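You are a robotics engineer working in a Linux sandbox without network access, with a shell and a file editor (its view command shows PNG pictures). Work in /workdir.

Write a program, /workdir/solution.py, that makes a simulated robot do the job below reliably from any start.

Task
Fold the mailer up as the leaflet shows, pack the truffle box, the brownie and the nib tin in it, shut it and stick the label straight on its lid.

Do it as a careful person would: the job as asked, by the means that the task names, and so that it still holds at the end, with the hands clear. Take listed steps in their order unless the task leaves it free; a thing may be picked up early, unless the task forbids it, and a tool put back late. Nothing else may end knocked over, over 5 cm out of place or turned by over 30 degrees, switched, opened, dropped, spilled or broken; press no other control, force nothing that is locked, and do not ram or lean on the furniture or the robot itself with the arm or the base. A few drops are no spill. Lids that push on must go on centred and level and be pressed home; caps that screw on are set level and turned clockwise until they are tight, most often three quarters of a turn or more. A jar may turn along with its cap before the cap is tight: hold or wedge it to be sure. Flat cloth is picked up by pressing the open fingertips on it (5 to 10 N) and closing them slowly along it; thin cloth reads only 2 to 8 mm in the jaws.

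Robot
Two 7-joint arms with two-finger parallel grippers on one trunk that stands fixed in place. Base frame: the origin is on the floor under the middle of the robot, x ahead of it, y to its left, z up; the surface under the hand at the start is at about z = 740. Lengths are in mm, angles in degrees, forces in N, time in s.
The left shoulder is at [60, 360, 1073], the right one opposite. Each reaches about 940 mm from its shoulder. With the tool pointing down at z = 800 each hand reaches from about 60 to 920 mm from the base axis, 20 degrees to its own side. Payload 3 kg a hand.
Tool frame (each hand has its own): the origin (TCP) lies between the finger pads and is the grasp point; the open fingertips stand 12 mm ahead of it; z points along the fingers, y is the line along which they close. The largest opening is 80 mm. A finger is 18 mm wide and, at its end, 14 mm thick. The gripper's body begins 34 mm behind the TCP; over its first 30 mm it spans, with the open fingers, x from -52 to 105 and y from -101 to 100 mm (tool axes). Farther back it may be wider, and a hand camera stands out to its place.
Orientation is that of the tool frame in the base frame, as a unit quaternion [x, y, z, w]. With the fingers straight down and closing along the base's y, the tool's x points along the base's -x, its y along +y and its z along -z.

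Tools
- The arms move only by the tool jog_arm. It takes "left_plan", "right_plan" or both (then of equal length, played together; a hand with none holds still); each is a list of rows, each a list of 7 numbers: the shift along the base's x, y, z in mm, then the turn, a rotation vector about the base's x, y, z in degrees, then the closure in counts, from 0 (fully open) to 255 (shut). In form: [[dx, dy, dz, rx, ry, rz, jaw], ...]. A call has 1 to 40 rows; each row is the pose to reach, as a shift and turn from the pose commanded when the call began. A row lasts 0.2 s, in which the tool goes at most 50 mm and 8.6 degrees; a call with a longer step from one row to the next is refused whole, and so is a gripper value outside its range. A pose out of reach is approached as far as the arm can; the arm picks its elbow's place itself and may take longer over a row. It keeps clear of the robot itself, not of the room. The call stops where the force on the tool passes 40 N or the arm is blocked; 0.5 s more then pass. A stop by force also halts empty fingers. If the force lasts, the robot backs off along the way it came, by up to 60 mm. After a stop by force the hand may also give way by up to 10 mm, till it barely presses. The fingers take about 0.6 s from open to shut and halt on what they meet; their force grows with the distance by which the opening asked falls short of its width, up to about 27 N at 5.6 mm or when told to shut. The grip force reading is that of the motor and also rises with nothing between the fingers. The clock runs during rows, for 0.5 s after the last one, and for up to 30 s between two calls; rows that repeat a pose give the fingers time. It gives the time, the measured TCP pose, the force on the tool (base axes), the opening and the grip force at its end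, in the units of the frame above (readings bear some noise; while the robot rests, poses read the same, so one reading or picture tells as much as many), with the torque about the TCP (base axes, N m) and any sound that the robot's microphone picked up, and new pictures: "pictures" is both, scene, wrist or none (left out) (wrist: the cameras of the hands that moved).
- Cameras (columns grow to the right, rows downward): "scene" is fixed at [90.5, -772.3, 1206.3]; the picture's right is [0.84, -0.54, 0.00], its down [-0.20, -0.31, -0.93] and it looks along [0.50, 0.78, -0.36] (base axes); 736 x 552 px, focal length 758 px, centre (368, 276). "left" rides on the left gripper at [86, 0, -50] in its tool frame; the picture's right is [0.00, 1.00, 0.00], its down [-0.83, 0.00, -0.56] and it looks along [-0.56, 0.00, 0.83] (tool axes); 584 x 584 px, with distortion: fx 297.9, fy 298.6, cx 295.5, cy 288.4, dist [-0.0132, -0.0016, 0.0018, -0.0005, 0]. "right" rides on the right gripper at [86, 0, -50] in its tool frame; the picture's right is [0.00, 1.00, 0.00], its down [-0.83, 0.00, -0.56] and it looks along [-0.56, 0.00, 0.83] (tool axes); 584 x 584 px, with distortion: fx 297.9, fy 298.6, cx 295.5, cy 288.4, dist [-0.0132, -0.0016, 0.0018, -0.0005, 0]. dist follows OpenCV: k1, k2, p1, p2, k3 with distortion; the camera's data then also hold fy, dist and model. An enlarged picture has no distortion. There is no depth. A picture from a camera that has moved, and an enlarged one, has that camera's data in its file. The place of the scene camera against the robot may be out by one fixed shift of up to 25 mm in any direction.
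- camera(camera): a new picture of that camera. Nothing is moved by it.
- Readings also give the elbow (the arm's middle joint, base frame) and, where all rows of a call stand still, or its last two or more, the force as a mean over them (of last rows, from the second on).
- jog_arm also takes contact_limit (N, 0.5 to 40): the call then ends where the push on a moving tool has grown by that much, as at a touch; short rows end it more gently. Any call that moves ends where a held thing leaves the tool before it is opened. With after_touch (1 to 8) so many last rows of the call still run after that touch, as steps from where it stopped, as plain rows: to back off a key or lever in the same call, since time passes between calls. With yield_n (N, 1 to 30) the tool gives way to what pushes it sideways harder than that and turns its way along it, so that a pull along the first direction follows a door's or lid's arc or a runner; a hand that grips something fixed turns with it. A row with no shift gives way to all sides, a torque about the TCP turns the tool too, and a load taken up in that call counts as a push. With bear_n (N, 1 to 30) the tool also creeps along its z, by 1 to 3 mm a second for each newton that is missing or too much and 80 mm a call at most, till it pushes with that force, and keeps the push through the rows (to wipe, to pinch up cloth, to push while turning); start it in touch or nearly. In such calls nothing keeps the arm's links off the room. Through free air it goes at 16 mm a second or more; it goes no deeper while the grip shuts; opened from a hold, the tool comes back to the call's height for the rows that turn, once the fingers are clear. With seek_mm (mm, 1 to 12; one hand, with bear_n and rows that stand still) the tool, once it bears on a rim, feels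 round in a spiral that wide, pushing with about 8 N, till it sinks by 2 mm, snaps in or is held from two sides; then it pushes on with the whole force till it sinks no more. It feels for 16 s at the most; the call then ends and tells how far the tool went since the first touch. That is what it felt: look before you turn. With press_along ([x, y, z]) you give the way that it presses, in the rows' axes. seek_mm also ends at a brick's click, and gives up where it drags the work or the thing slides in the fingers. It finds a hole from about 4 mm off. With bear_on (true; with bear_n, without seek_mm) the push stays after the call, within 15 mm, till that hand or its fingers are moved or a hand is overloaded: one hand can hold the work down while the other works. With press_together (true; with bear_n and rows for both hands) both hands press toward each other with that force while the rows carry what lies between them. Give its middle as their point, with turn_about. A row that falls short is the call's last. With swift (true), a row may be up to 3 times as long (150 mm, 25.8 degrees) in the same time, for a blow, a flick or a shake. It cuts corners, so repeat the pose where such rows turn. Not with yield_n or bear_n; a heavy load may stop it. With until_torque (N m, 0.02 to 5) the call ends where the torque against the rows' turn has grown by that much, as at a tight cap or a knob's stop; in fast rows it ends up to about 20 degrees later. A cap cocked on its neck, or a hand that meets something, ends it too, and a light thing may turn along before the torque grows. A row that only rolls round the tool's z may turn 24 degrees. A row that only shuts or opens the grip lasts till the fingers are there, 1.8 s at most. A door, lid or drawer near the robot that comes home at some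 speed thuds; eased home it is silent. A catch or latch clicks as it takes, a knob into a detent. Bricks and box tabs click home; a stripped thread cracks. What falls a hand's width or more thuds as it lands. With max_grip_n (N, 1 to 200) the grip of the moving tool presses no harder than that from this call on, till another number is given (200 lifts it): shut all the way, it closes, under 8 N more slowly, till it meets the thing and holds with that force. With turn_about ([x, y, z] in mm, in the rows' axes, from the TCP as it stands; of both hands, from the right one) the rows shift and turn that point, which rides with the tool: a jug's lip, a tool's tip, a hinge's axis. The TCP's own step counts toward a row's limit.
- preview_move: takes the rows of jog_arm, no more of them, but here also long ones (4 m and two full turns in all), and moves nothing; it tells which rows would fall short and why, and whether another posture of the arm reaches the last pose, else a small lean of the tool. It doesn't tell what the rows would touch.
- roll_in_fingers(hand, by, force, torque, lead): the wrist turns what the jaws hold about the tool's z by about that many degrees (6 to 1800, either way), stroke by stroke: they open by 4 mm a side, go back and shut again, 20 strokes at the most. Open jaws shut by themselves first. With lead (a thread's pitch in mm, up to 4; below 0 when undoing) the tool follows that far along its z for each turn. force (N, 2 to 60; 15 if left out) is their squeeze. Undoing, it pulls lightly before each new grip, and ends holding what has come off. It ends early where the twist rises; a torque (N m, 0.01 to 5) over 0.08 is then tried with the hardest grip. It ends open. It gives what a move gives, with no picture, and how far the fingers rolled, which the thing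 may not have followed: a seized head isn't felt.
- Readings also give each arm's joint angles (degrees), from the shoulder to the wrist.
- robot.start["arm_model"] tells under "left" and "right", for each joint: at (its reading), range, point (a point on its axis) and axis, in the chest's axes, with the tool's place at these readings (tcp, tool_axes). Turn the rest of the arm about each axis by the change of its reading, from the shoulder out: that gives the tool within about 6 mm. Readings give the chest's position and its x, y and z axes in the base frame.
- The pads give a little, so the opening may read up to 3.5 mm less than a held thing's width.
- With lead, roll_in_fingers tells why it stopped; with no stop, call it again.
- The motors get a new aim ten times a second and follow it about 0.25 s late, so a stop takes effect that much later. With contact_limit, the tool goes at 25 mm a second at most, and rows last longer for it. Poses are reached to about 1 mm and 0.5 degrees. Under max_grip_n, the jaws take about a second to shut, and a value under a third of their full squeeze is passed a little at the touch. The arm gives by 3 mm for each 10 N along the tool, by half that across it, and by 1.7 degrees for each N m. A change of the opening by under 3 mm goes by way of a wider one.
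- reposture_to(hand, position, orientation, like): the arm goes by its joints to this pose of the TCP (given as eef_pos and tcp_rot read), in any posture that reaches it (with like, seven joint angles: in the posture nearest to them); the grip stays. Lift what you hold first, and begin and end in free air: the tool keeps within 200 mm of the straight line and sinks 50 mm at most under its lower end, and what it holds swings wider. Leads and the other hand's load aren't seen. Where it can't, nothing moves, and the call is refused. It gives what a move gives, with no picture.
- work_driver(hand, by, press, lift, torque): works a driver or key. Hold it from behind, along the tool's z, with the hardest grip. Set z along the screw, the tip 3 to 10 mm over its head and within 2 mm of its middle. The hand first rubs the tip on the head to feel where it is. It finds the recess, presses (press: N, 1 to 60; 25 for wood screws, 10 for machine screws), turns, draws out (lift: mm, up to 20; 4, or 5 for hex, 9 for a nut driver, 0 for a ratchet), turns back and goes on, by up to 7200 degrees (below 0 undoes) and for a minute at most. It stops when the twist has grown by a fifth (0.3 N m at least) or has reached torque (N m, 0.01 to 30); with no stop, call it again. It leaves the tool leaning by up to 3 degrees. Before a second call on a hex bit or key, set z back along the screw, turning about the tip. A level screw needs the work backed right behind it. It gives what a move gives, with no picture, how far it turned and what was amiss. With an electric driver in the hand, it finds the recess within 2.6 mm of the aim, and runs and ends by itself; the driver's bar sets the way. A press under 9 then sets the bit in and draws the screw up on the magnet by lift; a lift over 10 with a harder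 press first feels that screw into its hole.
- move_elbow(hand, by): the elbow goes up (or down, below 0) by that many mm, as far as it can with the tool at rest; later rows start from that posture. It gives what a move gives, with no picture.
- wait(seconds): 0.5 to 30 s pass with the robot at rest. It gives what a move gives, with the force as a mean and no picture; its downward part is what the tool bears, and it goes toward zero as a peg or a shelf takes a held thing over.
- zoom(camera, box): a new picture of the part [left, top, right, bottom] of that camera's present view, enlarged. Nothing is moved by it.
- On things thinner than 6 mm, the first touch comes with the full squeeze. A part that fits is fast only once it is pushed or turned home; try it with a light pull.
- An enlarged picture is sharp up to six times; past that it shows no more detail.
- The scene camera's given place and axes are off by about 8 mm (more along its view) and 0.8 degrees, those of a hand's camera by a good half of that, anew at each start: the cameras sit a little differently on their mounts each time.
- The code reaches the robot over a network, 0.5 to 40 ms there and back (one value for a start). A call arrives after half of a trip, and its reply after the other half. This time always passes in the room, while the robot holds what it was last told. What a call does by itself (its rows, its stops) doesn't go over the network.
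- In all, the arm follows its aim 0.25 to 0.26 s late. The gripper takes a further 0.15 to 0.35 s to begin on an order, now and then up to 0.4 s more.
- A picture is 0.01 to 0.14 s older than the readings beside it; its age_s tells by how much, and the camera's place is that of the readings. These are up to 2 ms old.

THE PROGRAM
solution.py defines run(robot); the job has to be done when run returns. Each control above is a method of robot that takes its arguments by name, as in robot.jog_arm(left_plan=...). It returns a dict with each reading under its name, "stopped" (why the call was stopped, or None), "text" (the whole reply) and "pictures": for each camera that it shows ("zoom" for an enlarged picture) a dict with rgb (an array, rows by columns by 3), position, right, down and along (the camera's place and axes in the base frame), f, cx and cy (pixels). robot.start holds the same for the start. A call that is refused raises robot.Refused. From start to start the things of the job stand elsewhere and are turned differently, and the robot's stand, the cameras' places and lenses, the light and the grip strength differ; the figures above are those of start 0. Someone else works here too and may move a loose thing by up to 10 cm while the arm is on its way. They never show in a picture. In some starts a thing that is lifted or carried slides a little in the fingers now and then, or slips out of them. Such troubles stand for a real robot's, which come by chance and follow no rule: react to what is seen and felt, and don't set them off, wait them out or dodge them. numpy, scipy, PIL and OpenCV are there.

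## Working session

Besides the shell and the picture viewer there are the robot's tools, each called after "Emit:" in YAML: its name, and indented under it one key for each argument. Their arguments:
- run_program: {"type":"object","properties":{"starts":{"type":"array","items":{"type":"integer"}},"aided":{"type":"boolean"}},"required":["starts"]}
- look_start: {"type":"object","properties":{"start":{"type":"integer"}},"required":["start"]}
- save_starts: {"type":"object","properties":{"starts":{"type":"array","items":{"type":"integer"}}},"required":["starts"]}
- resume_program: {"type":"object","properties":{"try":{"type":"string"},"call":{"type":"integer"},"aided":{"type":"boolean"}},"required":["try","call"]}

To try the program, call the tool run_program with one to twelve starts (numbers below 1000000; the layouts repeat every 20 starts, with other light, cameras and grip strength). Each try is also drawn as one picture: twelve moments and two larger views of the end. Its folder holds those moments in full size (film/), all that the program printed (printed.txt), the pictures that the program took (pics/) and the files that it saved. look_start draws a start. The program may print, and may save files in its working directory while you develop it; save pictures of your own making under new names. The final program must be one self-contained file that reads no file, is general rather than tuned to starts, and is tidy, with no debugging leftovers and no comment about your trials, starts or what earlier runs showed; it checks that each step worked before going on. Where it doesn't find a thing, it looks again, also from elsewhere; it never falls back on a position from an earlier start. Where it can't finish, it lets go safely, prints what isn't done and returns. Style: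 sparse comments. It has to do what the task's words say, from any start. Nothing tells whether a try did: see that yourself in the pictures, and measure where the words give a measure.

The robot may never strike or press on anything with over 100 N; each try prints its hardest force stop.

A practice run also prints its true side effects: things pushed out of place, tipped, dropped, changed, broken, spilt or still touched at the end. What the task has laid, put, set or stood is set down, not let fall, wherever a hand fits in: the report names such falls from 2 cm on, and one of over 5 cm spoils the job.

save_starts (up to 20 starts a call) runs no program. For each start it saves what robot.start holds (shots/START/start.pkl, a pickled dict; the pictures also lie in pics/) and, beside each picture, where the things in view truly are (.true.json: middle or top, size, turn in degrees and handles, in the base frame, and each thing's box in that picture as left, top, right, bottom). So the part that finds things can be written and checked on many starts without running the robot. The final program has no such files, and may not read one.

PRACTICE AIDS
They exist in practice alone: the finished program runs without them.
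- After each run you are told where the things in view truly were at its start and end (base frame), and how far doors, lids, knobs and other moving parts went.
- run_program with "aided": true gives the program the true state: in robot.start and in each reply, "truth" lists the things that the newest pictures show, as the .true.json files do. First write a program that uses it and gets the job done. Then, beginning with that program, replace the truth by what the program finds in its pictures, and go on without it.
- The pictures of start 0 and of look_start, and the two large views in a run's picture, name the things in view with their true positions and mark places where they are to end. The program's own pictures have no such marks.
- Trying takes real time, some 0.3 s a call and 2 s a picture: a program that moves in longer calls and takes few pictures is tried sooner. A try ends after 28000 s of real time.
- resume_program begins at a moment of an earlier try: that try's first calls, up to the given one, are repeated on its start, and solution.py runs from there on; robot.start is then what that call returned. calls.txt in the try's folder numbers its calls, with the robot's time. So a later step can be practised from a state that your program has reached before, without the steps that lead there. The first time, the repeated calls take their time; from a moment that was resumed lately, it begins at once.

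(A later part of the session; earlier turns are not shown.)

```bash
cd /workdir; cat src/e_fold.py
```

```text
# ---------------------------------------------------------------- folding

class Crease:
    """A panel that lies along `outward` when flat and rises about a line through `point`."""

    def __init__(self, point, outward):
        self.point, self.outward = point, outward

    def along(self, angle):
        return self.outward * cos(angle) + UP * sin(angle)

    def at(self, angle, radius):
        return self.point + radius * self.along(angle)

    def push(self, angle, radius, R, width=0.):
        """The tool's place with its fingertips against the panel's outer face."""
        normal, corners = self.along(angle + 90), tip_corners(R, width) - TIP * R[:, 2]
        return tip_at(self.at(angle, radius) - normal * (1.5 + (corners @ normal).max()), R)


def side_view(hand, M, v=215, z=150):
    return at_ease(hand, M(0, v * SIDE[hand], z), M.R @ sideways(hand, 55))


def beside(b, hand, M, u, v=240, z=160, R=None):
    """A pose in the free air on the hand's own side of the mailer."""
    return at_ease(hand, M(u, v * SIDE[hand], z), b.aim[hand][1] if R is None else R)


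def park(b):
    """Lifts both hands over everything, to either side of the mailer; gives their views."""
    b.both({h: [(vec(*p[:2], max(p[2], TABLE + 290)),), side_view(h, b.box.frame, 210, 290)] for h, (p, _) in b.aim.items()}, rest=1)
    return [b.view(h) for h in SIDE]


def between(first, last, step):
    return np.linspace(first, last, int(np.ceil(abs(last - first) / step)) + 1)


def square_up(b):
    """Slides the flat mailer to where both hands can work on it."""
    tools = [('left', (33, 0, 18), ry(48) @ DOWN), ('left', (0, 200, 15), sideways('left', 0, True)),
             ('right', (-125, 0, 13), DOWN), ('right', (235, -110, 15), rz(-10) @ sideways('right', 22)),
             ('right', (233, -142, 55), sideways('right', 42)), ('right', (228, -92, 35), sideways('right', 42))]
    goal = b.best_place(tools, (490, -10, 3))
    for stroke in range(8):
        M = b.box.frame
        slack = 1 + stroke / 4
        if np.linalg.norm(M.origin - goal.origin) < 9 * slack and abs(wrap(M.yaw - goal.yaw)) < 3 * slack:
            return
        slide(b, drag_path(b, M, goal))
    raise Failed('the mailer does not slide into place')


def drag_path(b, M, goal):
    """The poses of the next stroke, along a bow that keeps clear of the other things."""
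    gaps, points, t = b.room(), b.footprint(), np.linspace(0, 1, 25)[:, None]

    def path(turn, bow, t):
        yaw = M.yaw + turn * t
        middle = M(50, 0, 0)[:2] * (1 - t) + goal(50, 0, 0)[:2] * t + 4 * t * (1 - t) * bow
        return np.c_[middle - 50 * np.c_[cos(yaw), sin(yaw)], yaw]

    def cost(option):
        poses = path(*option, t)
        overhang = np.maximum(b.edge + 135 - poses[:, 0] - 50 * cos(poses[:, 2]), 0)
        return ((np.maximum(14 - gaps(points, poses), 0) ** 2 + overhang ** 2 / 4).mean()
                + (option[1] ** 2).sum() / 900 + abs(option[0]) / 4)

    turn = wrap(goal.yaw - M.yaw)
    turn, bow = min(((a, vec(x, y)) for a in (turn, turn - 360 * np.sign(turn))
                     for x in steps(105, 15) for y in steps(105, 15)), key=cost)
    return path(turn, bow, t / np.ceil(abs(turn) / 64 + 1e-6))


def slide(b, poses):
    frames = [Frame(*pose) for pose in poses]
    middle, gaps = frames[len(frames) // 2], b.room()
    lean = {h: middle.R.T @ ry(12) @ rx(-14 * s) @ DOWN for h, s in SIDE.items()}
    spots = [vec(u, v * s, 0) for s in (1, -1) for u, v in
             ((87, 122), (-85, 105), (-85, 30), (170, 30), (170, 100), (0, 110), (0, 180), (140, 60), (87, 50))]

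    def cost(hand, spot):
        x = np.array([F(*spot)[0] for F in frames])
        gap = gaps(HAND_POINTS @ lean[hand].T + spot + 15 * UP, poses).min()
        return max(20 - gap, 0) + max(max(b.edge + 25, 310) - x.min(), 0) + max(x.max() - 690, 0)

    def crowding(span):
        across = [(F.R @ span)[1] for F in (middle, frames[0], frames[-1])]
        return 3 * np.maximum(vec(215, 185, 185) - across, 0).sum() - 60 * across[0] / np.linalg.norm(span)

    costs = {h: [cost(h, spot) for spot in spots] for h in SIDE}
    pairs = [(costs['left'][i] + costs['right'][k] + np.linalg.norm(p + q - (90, 0, 0)) / 20 + crowding(p - q), i, k)
             for i, p in enumerate(spots) for k, q in enumerate(spots) if 235 < np.linalg.norm(p - q) < 330]
    spot = {h: spots[i] for h, i in zip(SIDE, min(pairs)[1:])}

    def at(hand, F, gap):
        R = F.R @ lean[hand]
        return over_table(tip_at(F(*spot[hand]), R), R, 0, gap), R, 0

    start = {h: at(h, frames[0], 160) for h in SIDE}
    b.both({h: [((b.aim[h][0] + start[h][0]) / 2 + vec(0, 40 * s, 0), middle.R @ lean[h], 0), start[h]]
            for h, s in SIDE.items()}, rest=1)
    if np.linalg.norm(b.look(*SIDE).origin - frames[0].origin) > 15:
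        return
    b.both({h: [at(h, frames[0], 60), (*at(h, frames[0], 6), 25)] for h in SIDE})
    b.both({h: [(None,)] for h in SIDE}, rest=4, bear_n=7.5, press_along=[0, 0, -1])
    sunk = {h: b.aim[h][0][2] - at(h, frames[0], 0)[0][2] for h in SIDE}
    length = max(sum(np.linalg.norm(F(*spot[h]) - G(*spot[h])) for F, G in zip(frames, frames[1:])) for h in SIDE)
    order = np.linspace(0, len(poses) - 1, int(length / 11) + 3)[1:]
    track = [Frame(*(np.interp(k, range(len(poses)), column) for column in poses.T)) for k in order]
    try:
        b.play({h: [at(h, F, sunk[h]) for F in track + track[-1:]] for h in SIDE})
    except Failed as trouble:
        print(f'The slide was cut short: {trouble}')
    end = min(track, key=lambda F: sum(np.linalg.norm(at(h, F, 0)[0] - b.pose(h)[0]) for h in SIDE))
    b.box.state[:3] = *end.origin[:2], end.yaw
    b.both({h: [(*at(h, end, 40), 20), at(h, end, 160)] for h in SIDE}, rest=1)
    b.look(*SIDE, rough=True)


def lift_front(b, M):
    """Both fingertips push on the front edge and climb in turn, each while the other holds it up."""
    hand, inward, opening = 'right', M.R[:, 0], 39
    half = opening / 2 + 14

    def pose(origin, u1, z1, u2, z2, lean=0):
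        R = M.R @ rz(-np.degrees((u1 - u2) / 2 / half)) @ rx(np.degrees((z1 - z2) / 2 / half)) @ ry(-lean) @ DOWN
        return origin + inward * (u1 + u2) / 2 + UP * (z1 + z2) / 2 - R @ vec(-8.8, 0, TIP), R, opening

    def level(angle, lean):
        return (60 * (1 - cos(angle)) + 7 * sin(lean), 60 * sin(angle) - 7) * 2 + (lean,)

    last = (0, 0, -3.5, 0)
    p, R, _ = pose(M(-121.5, 0, .4), *last)
    b.skim(hand, p, R, opening)
    if not (b.feel(hand, inward, 14) and b.bear(hand, 8, 2, inward)):
        return False
    b.box.state[:2] += ((b.pose(hand)[0] - p) @ inward - 4.5) * inward[:2]
    for rows in ([(0, 3.5, -3, 0), (.4, 7, -3, 0), (.4, 7, .4, 0), (-3, 7, .4, 0)], [(-1.5, 7, 1.6, 7), level(20, 6)],
                 [level(26, 13), level(32, 20)], [level(40, 24), level(48, 28)], [level(56, 28), level(64, 28)]):
        origin, last = b.aim[hand][0] - pose(0, *last)[0], rows[-1]
        if not b.play({hand: [pose(origin, *row) for row in rows + rows[-1:]]},
                      bear_n=8 if last[1] < 42 else 6, press_along=list(inward)):
            return False
        if np.linalg.norm(b.force(hand)) < 1.6:
            return False
    return True


def fold_front(b):
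    box, M = b.box, b.box.frame
    holder, pusher = ry(48) @ DOWN, ry(-28) @ DOWN
    b.both({'left': [(M(60, 150, 150), M.R @ ry(30) @ DOWN, 80)],
            'right': [(*at_ease('right', M(-120, -130, 150), M.R @ DOWN), 39)]})
    for _ in range(8):
        b.both({'left': [(M(33, 0, 110), M.R @ holder)], 'right': [(M(-145, 0, 90), M.R @ DOWN)]}, rest=1)
        M = b.look(*SIDE)
        if box['front'] > 62:
            return b.go('right', at_ease('right', M(-110, -140, 150), M.R @ DOWN))
        b.hold_down('left', M(33, 0, 0), M.R @ holder, pull=-.7 * M.R[:, 0])
        M = b.look_again('right')
        angle = box['front']
        if angle > 22:
            b.go('right', (M(-145, 0, 30), M.R @ pusher), step=15)
            push_front(b, M, M.R @ pusher, angle - 14)
        elif lift_front(b, M):
            push_front(b, b.box.frame, M.R @ pusher, 66)
        else:
            box.expect('front', 14, 10)
            b.go('right', (b.pose('right')[0] + M.R @ vec(-15, 0, 15),))
        b.let_go('left', 30)
    raise Failed('the front wall does not come up')


def push_front(b, M, R, start):
    """Takes the wall far past upright, so that it springs back to about upright."""
    wall = Crease(M(-56.5, 0, 1.5), -M.R[:, 0])
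    b.box.expect('front', 52, 16)
    b.go('right', *[(wall.push(a, np.interp(a, [70, 94], [55, 48]), R, 39), R) for a in between(start, 140, 8)], rest=10)
    b.go('right', *[(wall.push(a, 48, R, 39),) for a in between(126, 62, 16)], (M(-125, 0, 62),))


def lift_edge(b, crease, R, angle, stages):
    """Friction on the right fingertips carries the lid's edge up along its arc."""
    hand, radius, corners = 'right', 159, tip_corners(R)
    low = corners[corners[:, 2] < corners[:, 2].min() + .5]
    low = low[low @ crease.outward < (low @ crease.outward).min() + .5].mean(0)
    p = crease.at(angle, radius) + 6 * crease.outward - low
    p[2] = max(TABLE + .6 - low[2], p[2] - 14)
    b.skim(hand, p, R, 0)
    if not (b.feel(hand, -crease.outward, 16) and b.bear(hand, stages[0][1], 2, -crease.outward)):
        return False
    for goal, push in stages:
        if goal < angle + 3:
            continue
        p, rise = b.aim[hand][0], crease.at(goal, radius) - crease.at(angle, radius)
        borne = b.play({hand: [(p + rise * k, R, 0) for k in (.5, 1, 1)]},
                       bear_n=push, press_along=list(-crease.along((goal + angle) / 2)))
        angle = goal
        if not borne or b.force(hand) @ crease.along(angle) < 1.8:
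            return False
    return True


def lid_rise(box):
    return box['back'] + .62 * box['lid']


def raise_lid(b):
    """A first lift leaves the lid's edge a little off the table, where a second one gets a better hold."""
    box, M, hand = b.box, b.box.frame, 'right'
    tool = rz(-10) @ sideways(hand, 22)
    b.both({hand: [(*beside(b, hand, M, -40, z=200), 0), (M(170, -200, 170), M.R @ tool)],
            'left': [(M(-12, 35, 120), M.R @ ry(-12) @ DOWN, 80)]}, rest=1)
    M = b.look(*SIDE)
    for _ in range(7):
        angle = lid_rise(box)
        if angle > 17:
            return
        if not b.holding('left'):
            b.hold_down('left', M(-12, 35, 0), M.R @ ry(-12) @ DOWN, pull=.27 * M.R[:, 0])
            M = b.look_again(hand)
        back, R = Crease(M(56.5, -105, 1.5), M.R[:, 0]), M.R @ tool
        b.go(hand, (M(240, -120, 90), R))
        if angle < 2.5:
            lift_edge(b, back, R, 0, [(4, 8), (9, 8), (15, 7), (22, 6), (29, 5), (35, 5)])
            box.expect('back', 5, 4)
        elif lift_edge(b, back, R, angle, [(12, 5), (22, 5), (34, 4), (46, 4), (56, 4)]):
            offset = b.aim[hand][0] - back.at(56, 159)
            b.go(hand, *[(offset + back.at(a, 159),) for a in (62, 68, 74)], rest=10)
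            b.go(hand, *[(offset + back.at(a, 159),) for a in (66, 58, 50, 43)])
            box.expect('back', 25, 10)
        else:
            box.expect('back', 12, 10)
        b.go(hand, (b.aim[hand][0] + M.R @ vec(14, -5, 8),), (b.aim[hand][0] + M.R @ vec(20, -50, 30),),
             (M(170, -200, 170),), rest=1)
        box.expect('lid', 0, 2)
        M = b.look(hand, slack=3)
    raise Failed('the lid does not come up')


def fold_back(b):
    """Takes the back wall far past upright, so that it springs back to about upright."""
    raise_lid(b)
    box, M, hand = b.box, b.box.frame, 'right'
    if 'left' in b.pressing:
        b.let_go('left', 120)
    b.both({'left': [(*beside(b, 'left', M, -20, 200, 130, M.R @ sideways('left', 0, True)), 76)],
            hand: [(M(170, -200, 170), M.R @ sideways(hand, 42), 0)]}, step=30, rest=1)
    M = b.look(*SIDE)
    b.hold_down('left', M(0, 200, 0), M.R @ sideways('left', 0, True), 76)
    M = b.look_again(hand)
    R, Q = M.R @ sideways(hand, 42), M.R @ rz(-10) @ ry(28) @ DOWN
    corner = min(tip_corners(R), key=lambda c: c @ M.R @ vec(1, 0, 1))

    def under(a):
        u, z = (165 * cos(a) + 1.5 / sin(a), 165 * sin(a) - 24) if a < 90 else (
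            141 * cos(a) + 1.5 * sin(a), 141 * sin(a) - 1.5 * cos(a))
        return M(56.5 + u, -83, 1.5 + z) - corner, R

    def on(a, radius, k=1.):
        S = join(split(R, hand) * (1 - k) + split(Q, hand) * k)
        return Crease(M(56.5, min(-80 + 80 * k, -52), 1.5), M.R[:, 0]).push(a, radius, S), S

    first = np.clip(lid_rise(box) - 7, 11, 22)
    p = under(first)[0]
    b.go(hand, (p + M.R @ vec(8, -70, 45), R), (p + M.R @ vec(8, -50, 20),), (p,), step=25)
    box.expect('back', 70, 22)
    b.go(hand, *[under(a) for a in between(first + 6, 126, 7)])
    b.go(hand, *[on(127 + 7 * k, 140 - 15 * k, k) for k in np.linspace(0, 1, 15)[1:]])
    b.go(hand, *[on(a, radius) for a, radius in ((135, 105), (136, 85), (137, 68), (138, 58), (139, 48))])
    b.go(hand, *[on(a, 48) for a in np.linspace(143, 159, 5)], rest=1)
    b.call('wait', seconds=6)
    b.go(hand, on(140, 49), on(125, 54), (M(62, -52, 110), Q), (M(95, -60, 175), M.R @ rz(-10) @ ry(10) @ DOWN),
         (M(95, -200, 200),), beside(b, hand, M, 40, 260, 200, M.R @ DOWN), step=25)
    b.let_go('left', 40)
    box.expect('front', box['front'], 6)
    for side in SIDE:
        box.expect(f'{side} back ear', -10, 9)
    b.both({hand: [side_view(hand, M, 240, 170)], 'left': [beside(b, 'left', M, 0, 215, 150)]}, rest=1)
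    b.look(*SIDE)
    if box['back'] < 72:
        raise Failed('the back wall does not stay up')


def wall_grip(hand, M, up=0.):
    return M(-56.5, 66 * SIDE[hand], 47 + up), M.R @ sideways(hand, 18, True)


def take_hold(b, hand, goal):
    """One hand pinches the front wall, sets the mailer at the goal and presses it on the table."""
    box, M, s, other = b.box, b.box.frame, SIDE[hand], OTHER[hand]
    R = wall_grip(hand, M)[1]
    turned = bool(abs(split(b.aim[hand][1], hand)[3] - split(R, hand)[3]) > 30)
    b.both({hand: [(*beside(b, hand, M, -60, R=R), 50)] * turned + [(M(-56, 84 * s, 130), R, 50)],
            other: [beside(b, other, M, -40), (*side_view(other, M), 36)]}, rest=1)
    M = b.look(*SIDE)
    p, R = wall_grip(hand, M)
    sag = M.R[:, 0] * np.clip(-36 * cos(box['front']), -16, 0)
    b.go(hand, (M(-56.5, 75 * s, 90) + sag, R), (p + sag / 2,), (p, None, 0), rest=3)
    b.take(hand, 'front wall', 1)
    box.expect('front', 90, 1.5)
    b.go(other, side_view(other, M), rest=1)
    M = b.look_again(other)
    carry(b, hand, M, goal, side_view(other, goal))
    b.press(hand, 13)
    return b.look(other)


def carry(b, hand, M, goal, escort):
    n = int(max(np.linalg.norm(goal.origin - M.origin) / 15, abs(goal.yaw - M.yaw) / 3)) + 1
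    path = b.rows(hand, [wall_grip(hand, M, 3)])
    path += [(*wall_grip(hand, Frame(*(M.origin + (goal.origin - M.origin) * k)[:2], M.yaw + wrap(goal.yaw - M.yaw) * k), 3), 0)
             for k in np.linspace(0, 1, n + 1)[1:]]
    b.box.state[:3] = *goal.origin[:2], goal.yaw
    b.play({hand: path + [(*wall_grip(hand, goal), 0)] * 2, OTHER[hand]: b.rows(OTHER[hand], [escort], 17)})


def release(b, hand):
    del b.load[hand]
    b.go(hand, (b.pose(hand)[0], None, 44), rest=2)
    b.shift(hand, 85 * UP)


def squeeze_flap(b, hand, spot, R, behind, dwell):
    """Sweeps a flap round its crease and flattens it on its panel; spot(d, r) is d ahead of the panel, r out."""
    def at(ahead, out, width=36):
        return tip_at(spot(ahead - width / 2 - 7, out), R), R, width

    for _ in range(3):
        b.go(hand, at(-behind, 72), at(-behind, 33))
        b.go(hand, at(0, 33), at(14, 27), at(24, 13), at(26, 0), at(21, -14), step=8, rest=1)
        b.go(hand, (*at(11, -14, 5)[:2], 0, 3), rest=dwell)
        doubled = 3.2 < b.width(hand) < 12
        b.go(hand, (*at(25, -14), 4), rest=1)
        b.go(hand, at(25, 55), at(15, 72), step=15)
        if doubled:
            return
    raise Failed('a flap does not fold')


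def ear_tool(hand, end):
    """At the back the hand is rolled a little, so that its camera stays behind the lid's wing."""
    R = sideways(hand, 65)
    return rotmat(9 * (end > 0) * np.cross(R[:, 0], (1, 0, 0))) @ R


def fold_ears(b, hand, M):
    s = SIDE[hand]
    for wall, end in (('front', -1), ('back', 1)):
        ear, R = f'{hand} {wall} ear', M.R @ ear_tool(hand, end)
        if ear in b.done:
            continue
        if b.aim[hand][0][2] > TABLE + 70:
            b.go(hand, (tip_at(M(end * 100, 175 * s, 90), R), R, 36))
        b.box.expect(ear, 45, 22)
        squeeze_flap(b, hand, lambda d, r: M(end * (59.5 - d), (94.7 + r) * s, 32 + end), R, 28 + 4 * end, 5 + 3 * end)
        b.box.expect(ear, 90, 3)
        b.box.expect('back', b.box['back'], 5)
        b.done.add(ear)
    if b.aim[hand][0][2] < TABLE + 70:
        b.go(hand, (b.aim[hand][0] + M.R @ vec(-30, 0, 50), M.R @ sideways(hand, 60)))


def raise_flap(b, hand):
    """The holding hand rocks the mailer so that a finger gets under the side flap."""
    box, M, s, other = b.box, b.box.frame, SIDE[hand], OTHER[hand]
    far = 99.5 if f'{other} wall' in b.done else 226

    def at(v, z):
        R = M.R @ sideways(hand, 45)
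        return tip_at(M(-36, v * s, z), R), R, 0

    def rocked(height):
        (p, R), pivot = wall_grip(other, M), M(0, -far * s, 0)
        Q = M.R @ rx(s * np.degrees(height / (226 + far))) @ M.R.T
        return pivot + Q @ (p - pivot) + 2 * UP, Q @ R

    b.go(hand, at(225, 90), at(247, 70), rest=1)
    M = b.look(hand, slack=3)
    b.go(hand, at(247, 14))
    b.go(other, rocked(56), step=8, turn=2.5, rest=1)
    b.go(hand, at(211, 14), step=15)
    box.expect(f'{hand} outer', 30, 14)
    b.play({other: b.rows(other, [rocked(0)], 6, 2), hand: b.rows(hand, [at(205, 20)], 2)})
    b.press(other, 13)
    arc = [at(98 + 108 * cos(a) + 6 * sin(a), 108 * sin(a)) for a in range(22, 83, 10)]
    b.go(hand, *arc)
    b.go(hand, *arc[-2:1:-1], at(215, 75), at(225, 130), rest=1)
    for hinge in ('top', 'inner'):
        box.expect(f'{hand} {hinge}', 1.5, 2)
    b.look(hand, slack=3)
    if box[f'{hand} outer'] < 22:
        raise Failed('the side flap does not come up')


def roll_wall(b, hand, M):
    """With the jaws across the wall, one finger stands the flap up and rolls it over the ears."""
    s, R = SIDE[hand], M.R @ DOWN

    def at(v, z):
        return M(-6, (v + 38) * s, z + TIP), R, 48

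    b.go(hand, at(220, 130), at(212, 62))
    b.go(hand, at(195, 64), at(165, 86), at(135, 98), at(100, 102), step=12)
    b.go(hand, *[at(98.5 - 48 * sin(a), 66 + 40 * cos(a)) for a in range(15, 91, 15)], step=12)
    b.go(hand, at(43, 50), at(43, 23), step=8)


def seat_tabs(b, hand, M):
    """The jaws bring the tabs over their slots and the palm presses them home."""
    s, clicks = SIDE[hand], b.clicks

    def at(width, z=23):
        return M(-6, (np.clip(97 + width / 4, 99.7, 104) - max(width + 1, 9.6) / 2) * s, z + TIP), M.R @ DOWN, width

    b.go(hand, at(34), at(34), at(22), at(22), at(12), at(0), rest=5)
    for _ in range(3):
        b.bear(hand, 12, 5, max_grip_n=5)
        for grip in (4, 3, 2):
            b.bear(hand, 24, 6, max_grip_n=grip)
            if b.clicks >= clicks + 2:
                break
        b.sync(hand)
        b.go(hand, (None, None, 15), rest=2, max_grip_n=200)
        b.sync(hand)
        b.bear(hand, 24, 6)
        seated = b.clicks >= clicks + 2
        if seated:
            break
        b.go(hand, at(15, 22), at(15, 22), at(0, 22), rest=5)
    b.go(hand, at(19, 40), at(19, 120), beside(b, hand, M, -30, 220, 150), step=25)
    if not seated:
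        raise Failed('the tabs do not click into their slots')


def fold_side(b, hand):
    box, s, other = b.box, SIDE[hand], OTHER[hand]
    tools = [(other, (-56.5, -v * s, z), sideways(other, 18, True)) for v, z in ((66, 47), (84, 130))]
    tools += [(hand, (u, v * s, 37), ear_tool(hand, u))
              for u, v in ((-108, 178), (-108, 139), (-58, 92), (116, 178), (116, 139), (85, 125), (58, 92))]
    tools += [(hand, (-36, v * s, z), sideways(hand, 45)) for v, z in ((255, 23), (220, 23), (234, 130))]
    tools += [(hand, (-6, v * s, z), DOWN) for v, z in ((250, 74), (258, 142), (82, 30))]
    fold_ears(b, hand, take_hold(b, other, b.best_place(tools, (480, -30 * s, 0))))
    if box[f'{hand} outer'] < 22:
        raise_flap(b, hand)
    roll_wall(b, hand, box.frame)
    seat_tabs(b, hand, box.frame)
    for hinge in ('outer', 'top', 'inner'):
        box.expect(f'{hand} {hinge}', 90, .5)
    box.expect('back', 90, 2)
    box.expect('lid', box['lid'], 5)
    b.done.add(f'{hand} wall')
    if f'{other} wall' in b.done:
        goal = packing_place(b)
        carry(b, other, box.frame, goal, beside(b, hand, goal, -30, 250))
    release(b, other)
```

```bash
cd /workdir; cat src/f_pack.py src/g_main.py
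```

```text
# ---------------------------------------------------------------- packing, shutting, labelling

# width, fingertips' height over the thing's foot, its place across the box, grip force, opening asked, least opening
PACKING = {'brownie': (34, 8, 1, 6, 28.5, 29.2), 'truffle box': (40, 22, 46, 7, 0, 30), 'nib tin': (45, 10, -45, 8, 0, 36)}
CORNERS = [(56, 138), (-56, 98)]
LABEL_TOOL = rz(-12) @ rx(54) @ DOWN


def packing_place(b):
    tools = [(h, (u, v * s, z), sideways(h, lean)) for h, s in SIDE.items() for u, v, z, lean in
             ((-5, 107, 73, 84), (-5, 187, 100, 84), (116, 162, 92, 78), (116, 128, 92, 78), (58, 90, 92, 78))]
    return b.best_place(tools, (470, 10, 0), [(u, v, t.state[:2], 150) for t in b.unpacked() for u, v in CORNERS])


def lane(b, p):
    """The left hand's way from the mailer's front round its lid towards a point."""
    M = b.box.frame
    u, v, _ = M.local(p)
    return [beside(b, 'left', M, -45, 265, 130, M.R @ DOWN), beside(b, 'left', M, u, max(v, 265), 135, M.R @ DOWN)]


def grip_frame(b, thing):
    """How the hand stands over a thing; in the mailer it has to keep off the lid."""
    M, long = b.box.frame, thing.name != 'nib tin'
    if not within(M, thing):
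        return Frame(*thing.state[:2], long * (wrap(thing['yaw'] + 20, 180) - 20))
    u, v, _ = M.local(thing.frame.origin)
    return Frame(*M(min(u, 4), v, 0)[:2], M.yaw + long * np.clip(wrap(thing['yaw'] - M.yaw, 180), -8, 8))


def seen(thing, views, share=.4):
    """Whether the thing is about where it was; its place is brought up to date."""
    before = thing.state.copy()
    thing.slack[:] = 10, 10, 10 * (thing.name != 'nib tin'), 0, 0
    if thing.fit(views, (20, 14, 8, 5, 3, 3))[0] > share and np.linalg.norm(thing.state[:2] - before[:2]) < 20:
        return True
    thing.state = before
    return False


def seek(b, thing):
    views = [b.view('left')] + park(b)
    b.find(thing, views, share=.2)
    on_board = np.all(np.abs(b.board.frame.local(thing.frame.origin))[:2] < (130, 70))
    thing.expect('z', 3 if within(b.box.frame, thing) else 12 * on_board, 0)
    b.look(views=park(b))


def make_room(b, thing):
    """Moves the mailer off a thing that lies too close for the hand."""
    M = b.box.frame
    if not within(M, thing) and min(np.linalg.norm(M(u, v, 0)[:2] - thing.state[:2]) for u, v in CORNERS) < 120:
        take_hold(b, 'right', packing_place(b))
        release(b, 'right')


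def pick_up(b, thing):
    hand = 'left'
    width, grip, _, force, asked, least = PACKING[thing.name]
    for _ in range(4):
        make_room(b, thing)
        b.both({hand: lane(b, thing.frame.origin), 'right': [(*side_view('right', b.box.frame, 275, 170), 80)]})
        for height in (140, thing['z'] + grip + 62):
            F = grip_frame(b, thing)
            b.go(hand, (F(-5, 0, height), F.R @ DOWN, 80), rest=1)
            if not seen(thing, [b.view(hand)]):
                seek(b, thing)
                break
        else:
            break
    else:
        raise Failed(f'the {thing.name} is not seen clearly')
    F = grip_frame(b, thing)
    p = F(-5, 0, thing['z'] + grip + TIP)
    b.go(hand, (p + 40 * UP, F.R @ DOWN, width + 22), rest=2)
    if not b.go(hand, (p,), step=5, rest=1, contact_limit=5):
        raise Failed(f'the fingers do not get round the {thing.name}')
    b.go(hand, (None, None, width + 4), rest=1)
    b.go(hand, (None, None, asked), rest=7, max_grip_n=force)
    b.take(hand, thing.name, least)
    b.go(hand, (p + 15 * UP, None, None, 8), (F(-5, 0, 135),), step=30)


def set_down(b, thing):
    hand, M = 'left', b.box.frame
    width, grip, v = PACKING[thing.name][:3]
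    way = [] if abs(M.local(b.aim[hand][0])[1]) < 92 else lane(b, b.aim[hand][0])[::-1]
    b.both({hand: [*way, (M(-30, v, 125), M.R @ DOWN)], 'right': [side_view('right', M, 275, 170)]}, step=30, rest=1)
    M = b.look_again('right')
    p, held = b.pose(hand)[0], vec(-5, 0, grip + TIP)
    thing.state[:] = *(p - M.R @ held)[:2], M.yaw, p[2] - held[2] - TABLE, 0
    thing.slack[:] = 5, 5, 2 * (thing.name != 'nib tin'), 4, 6
    if thing.fit([b.view(hand), b.view('right')], (20, 12, 8, 5, 3))[0] > .35:
        held = (p - thing.frame(0, 0, thing['z'])) @ M.R
    u, z = np.clip(4 + held[0], -14, -1), max(4 + held[2], 19.5 + TIP, (22.5 + TIP) * (thing.name != 'brownie'))
    thing.state[:] = *M(u - held[0], v, 0)[:2], M.yaw, 3, 0
    b.go(hand, (M(u, v, 110), M.R @ DOWN), rest=1)
    b.go(hand, (M(u, v, z),), step=5, rest=1, contact_limit=4)
    if M.local(b.pose(hand)[0])[2] > z + 12:
        raise Failed(f'the {thing.name} does not go in')
    del b.load[hand]
    b.go(hand, (None, None, width + 7), rest=3, max_grip_n=200)
    b.go(hand, (M(u, v, 95),), (M(-8, v, 135), None, 80), step=25, rest=1)
    there = seen(thing, [b.view(hand)], .3)
    if not (there and within(b.look('right'), thing)):
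        raise Failed(f'the {thing.name} is not seen in the mailer')
    b.go(hand, beside(b, hand, M, -45, 200, 135))


def pack(b, thing):
    if 'left' not in b.load:
        pick_up(b, thing)
    set_down(b, thing)


def hold_rim(b, hand, M):
    s, R = SIDE[hand], M.R @ sideways(hand, 84)
    corner = R @ vec(-8.8, 0, TIP)
    b.go(hand, (M(-5, 175 * s, 100) - corner, R, 56), (M(-5, 135 * s, 73) - corner,),
         (M(-5, 95.5 * s, 69) - corner, None, None, 12))
    b.press(hand, 20)


def leave_rim(b, hand, M):
    p = b.pose(hand)[0]
    b.go(hand, (p + M.R @ vec(0, 2 * SIDE[hand], 16), None, None, 8), (p + M.R @ vec(0, 90 * SIDE[hand], 30),), step=25)


def fold_wing(b, hand, M):
    wing = f'{hand} wing'
    if wing not in b.done:
        squeeze_flap(b, hand, lambda d, r: M(56.5 - d, (87 + r * (.88 if r > 0 else 1)) * SIDE[hand], 89),
                     M.R @ sideways(hand, 78), 30, 5)
        b.box.expect(wing, 94, 3)
        b.done.add(wing)


def lid_way(lean):
    return vec(-sin(lean), 0, cos(lean))


def tuck_crease(lean):
    return vec(56.5, 0, 62.5) + 109.5 * lid_way(lean)


def fold_tuck(b, M):
    box, hand = b.box, 'right'

    def at(lean, fold, v=70, width=0):
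        Q = ry(-lean - fold)
        return M(*(tuck_crease(lean) + Q @ vec(0, -v, 41 + (v - 70) * .2))), M.R @ Q @ sideways(hand, 77), width

    box.expect('lid', box['lid'], 5)
    b.go(hand, (M(20, -210, 170),), at(box['back'] + box['lid'] - 90, box['tuck'], 160, 50), rest=1)
    b.look(hand, slack=1.5)
    lean, fold = box['back'] + box['lid'] - 90, box['tuck']
    b.go(hand, at(lean, fold, 70, 50), step=20)
    b.go(hand, at(lean, fold), rest=3)
    if b.width(hand) < 1:
        raise Failed('the tuck flap was missed')
    box.expect('tuck', 59, 12)
    b.go(hand, *[at(lean - a / 10, a) for a in between(fold + 5, 114, 4.7)], rest=1)
    b.call('wait', seconds=5)
    b.go(hand, *[at(lean - (a - 60) / 6, a) for a in between(114, 62, 7)])
    b.go(hand, at(lean, 62, 70, 22), rest=2)
    b.go(hand, at(lean, 62, 160, 22), (M(40, -220, 170), M.R @ sideways(hand, 70)), step=25, rest=1)
    b.look(hand, slack=1.5)
    if box['tuck'] < 45:
        raise Failed('the tuck flap does not stay bent')


def close_lid(b, M):
    """One finger rides behind the lid and one on the tuck flap, which they steer in behind the front wall."""
    hand, R = 'right', M.R @ sideways('right', 0, True)

    def behind(lean, back, width=56):
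        p = tuck_crease(lean) - back * lid_way(lean) + 1.5 * lid_way(lean - 90)
        return M(*(p + vec(-width / 2, -20, TIP))), R, width

    def roof(lean, fold):
        span = vec(-56, 0, 0) - 1.5 * (lid_way(lean + fold - 90) - lid_way(lean - 90))
        return behind(lean, np.linalg.solve(np.c_[lid_way(lean), lid_way(lean + fold)][::2], span[::2])[0])

    b.go(hand, (*beside(b, hand, M, 20, 250, 200, M.R @ sideways(hand, 30)), 80), beside(b, hand, M, 30, 230, 260, R),
         (behind(-12, 8, 80)[0] + 75 * UP,))
    b.box.expect('lid', 50, 25)
    b.go(hand, *[behind(a, np.interp(a, [10, 50], [8, 14]), 80) for a in range(-12, 51, 4)], step=20)
    b.go(hand, *[behind(50, 14, width) for width in (74, 68, 62, 56, 56)])
    marks = np.array([(50, 56), (51, 75), (52, 90), (54, 105), (55, 114), (60, 114), (67, 109)])
    for first, last in zip(marks, marks[1:]):
        b.go(hand, *[roof(*mark) for mark in np.linspace(first, last, int((np.abs(last - first) / (2, 4)).max()) + 2)[1:]])
    b.go(hand, *[behind(*mark) for mark in ((69, 50), (71, 42), (74, 34), (78, 28), (82, 25))])
    b.go(hand, *[behind(a, 24) for a in (84, 86, 88)])
    b.press(hand, 10)
    b.call('wait', seconds=3)
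    b.go(hand, (b.aim[hand][0] + 20 * UP, None, None, 8), (M(-10, -40, 190),))


def shut(b):
    box, M = b.box, b.box.frame
    b.both({h: [beside(b, h, M, -40), (*side_view(h, M), 56)] for h in SIDE}, rest=1)
    M = b.look(*SIDE)
    if 'left wing' not in b.done:
        hold_rim(b, 'right', M)
        M = b.look_again('left')
        fold_wing(b, 'left', M)
    hold_rim(b, 'left', M)
    if 'right' in b.pressing:
        leave_rim(b, 'right', M)
    else:
        M = b.look_again('right')
    if box['tuck'] < 45:
        fold_tuck(b, M)
    if 'right wing' not in b.done:
        b.go('right', (M(70, -190, 105),))
        fold_wing(b, 'right', box.frame)
    close_lid(b, box.frame)
    leave_rim(b, 'left', M)
    b.go('left', side_view('left', M), rest=1)
    box.expect('lid', 90, 20)
    box.expect('tuck', 89, 3)
    b.look(*SIDE)
    if box['lid'] + box['back'] < 168:
        raise Failed('the lid does not stay shut')


def peel_label(b):
    label, hand = b.label, 'right'
    for _ in range(4):
        L = label.frame
        b.go(hand, (vec(*b.aim[hand][0][:2], TABLE + 200),), (L(0, 0, 190), L.R @ DOWN, 80), rest=1)
        view = b.view(hand)
        if label.fit([view], (20, 14, 8, 5, 3, 3))[0] > .6 and np.linalg.norm(label.frame.origin - L.origin) < 20:
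            break
        views = [view] + park(b)
        b.find(label, views, b.leaflet)
        place_feeder(b, views)
        park(b)
    else:
        raise Failed('the label is not seen clearly')
    L = label.frame
    b.go(hand, (L(-60, -120, 150), L.R @ rx(30) @ DOWN), (L(-42, -70, 98), L.R @ LABEL_TOOL, 26), (L(-37, -48, 87),))
    b.go(hand, (L(-33, -27, 80),), step=5, rest=1)
    b.go(hand, (None, None, 0), rest=4)
    b.take(hand, 'label', -1)
    b.go(hand, (L(-40, -24, 93),), (L(-110, -21, 103),), step=6)
    b.go(hand, (L(-130, -20, 160),))


def stick_label(b):
    """The right hand lays the label's far corner on the lid, where a left finger pins it before the jaws open."""
    M = b.box.frame
    tool = rz(-30) @ sideways('left', 24, True)
    if 'right' not in b.load:
        peel_label(b)
    b.go('left', (M(24, 150, 160), M.R @ tool, 0), rest=1)
    M = b.look('left')
    corners = tip_corners(M.R @ tool)
    corner = corners[corners[:, 2] < corners[:, 2].min() + .5].mean(0)

    def finger(z, v=-4):
        return M(24, v, 63 + z) - corner, M.R @ tool, 0

    def carrier(z):
        return M(*(vec(40, 8, 63.5 + z) + rz(-12) @ rx(-36) @ rz(12) @ vec(-73, -55, 0))), M.R @ LABEL_TOOL

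    b.go('right', carrier(70), carrier(30), rest=1)
    M = b.look_again('left')
    b.both({'right': [carrier(14)], 'left': [finger(40, 60)]}, rest=1)
    b.both({'right': [carrier(0)], 'left': [finger(14)]}, step=5, rest=1)
    b.go('left', finger(3), step=3, rest=1)
    del b.load['right']
    b.done.add('label')
    b.both({'right': [(None, None, 16), (None, None, 28), (carrier(-2)[0], None, 38)],
            'left': [finger(0), finger(-2)]}, step=1.5, rest=2)
    b.bear('left', 8, 5)
    b.shift('right', M.R @ vec(0, -35, 3), step=4)
    b.go('right', (b.aim['right'][0] + M.R @ vec(-20, -90, 80),), side_view('right', M, 260, 170))
    b.let_go('left', 60)


def smooth_label(b):
    label, M = b.label, b.box.frame
    b.both({'left': [(M(20, 0, 170), M.R @ DOWN, 22)], 'right': [side_view('right', M, 275, 170)]}, rest=1)
    M = b.look(*SIDE)
    label.colour, label.state[:], label.slack[:] = pale, (*M(0, -20, 0)[:2], M.yaw, 62, 0), (8, 8, 5, 1.5, 2)
    views = [b.view(h) for h in SIDE]
    label.scan(label.scorer(views), x=steps(12, 4), y=steps(12, 4), yaw=steps(10, 5))
    if label.fit(views)[0] < .35:
        raise Failed('the label is not seen on the lid')
    L = label.frame
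    for u in (29, 10, -10, -29):
        b.go('left', (L(u, 0, 72 + TIP), L.R @ DOWN), (L(u, 0, 65.5 + u / 30 + TIP), None, None, 6))
        b.bear('left', 5, 6)
        b.go('left', (b.pose('left')[0] + 10 * UP,))
    b.go('left', (M(0, 60, 200),), beside(b, 'left', M, -20, 230, 220))
    if abs(wrap(L.yaw - M.yaw, 180)) > 6:
        print('The label sits askew.')


# ---------------------------------------------------------------- the job

def clear_hands(b):
    """Lets go of the mailer, backs out along the fingers and looks at it from above."""
    for hand in SIDE:
        p, R = b.aim[hand] = b.pose(hand)
        if b.load.get(hand, [None])[0] == 'front wall':
            del b.load[hand]
        with tolerated(b, f'back the {hand} hand out'):
            if hand not in b.load:
                b.go(hand, (None, None, min(b.width(hand) + 14, 80)), rest=2, max_grip_n=200)
            if p[2] < TABLE + 240:
                b.go(hand, (p + 8 * UP - 10 * R[:, 2], None, None, 6), at_ease(hand, p + 30 * UP - 80 * R[:, 2], R), step=20)
    if b.edge:
        with tolerated(b, 'look at the mailer'):
            b.look(views=park(b), rough=True)


@contextmanager
def tolerated(b, what):
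    try:
        yield
    except (Failed, b.robot.Refused) as trouble:
        print(f'Could not {what}: {trouble}')


def put_back(b):
    """Sets what is still in a hand down where it came from."""
    for hand, (name, _, (p, R)) in list(b.load.items()):
        with tolerated(b, f'put the {name} back'):
            b.go(hand, (vec(*p[:2], TABLE + 290), R), (p + 50 * UP,))
            b.go(hand, (p,), step=5, contact_limit=4)
            del b.load[hand]
            clear_hands(b)


def stages(b):
    return [('find the things', lambda: survey(b)),
            ('square up the mailer', lambda: square_up(b)),
            ('fold the front wall', lambda: fold_front(b)),
            ('fold the back wall', lambda: fold_back(b)),
            ('fold the left side', lambda: fold_side(b, 'left')),
            ('fold the right side', lambda: fold_side(b, 'right')),
            *((f'pack the {thing.name}', lambda thing=thing: pack(b, thing)) for thing in b.goods),
            ('shut the mailer', lambda: shut(b)),
            ('stick the label on', lambda: 'label' in b.done or stick_label(b)),
            ('press the label down', lambda: smooth_label(b))]


def run(robot):
    b = Job(robot)
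    work(b, stages(b))


def work(b, todo):
    while todo:
        what, stage = todo[0]
        for _ in range(4):
            try:
                stage()
                break
            except (Failed, b.robot.Refused) as trouble:
                print(f'Trouble while trying to {what}: {trouble}')
                clear_hands(b)
        else:
            put_back(b)
            print('Not done: ' + ', '.join(what for what, _ in todo) + '.')
            return
        todo.pop(0)
    print('Done.')
```

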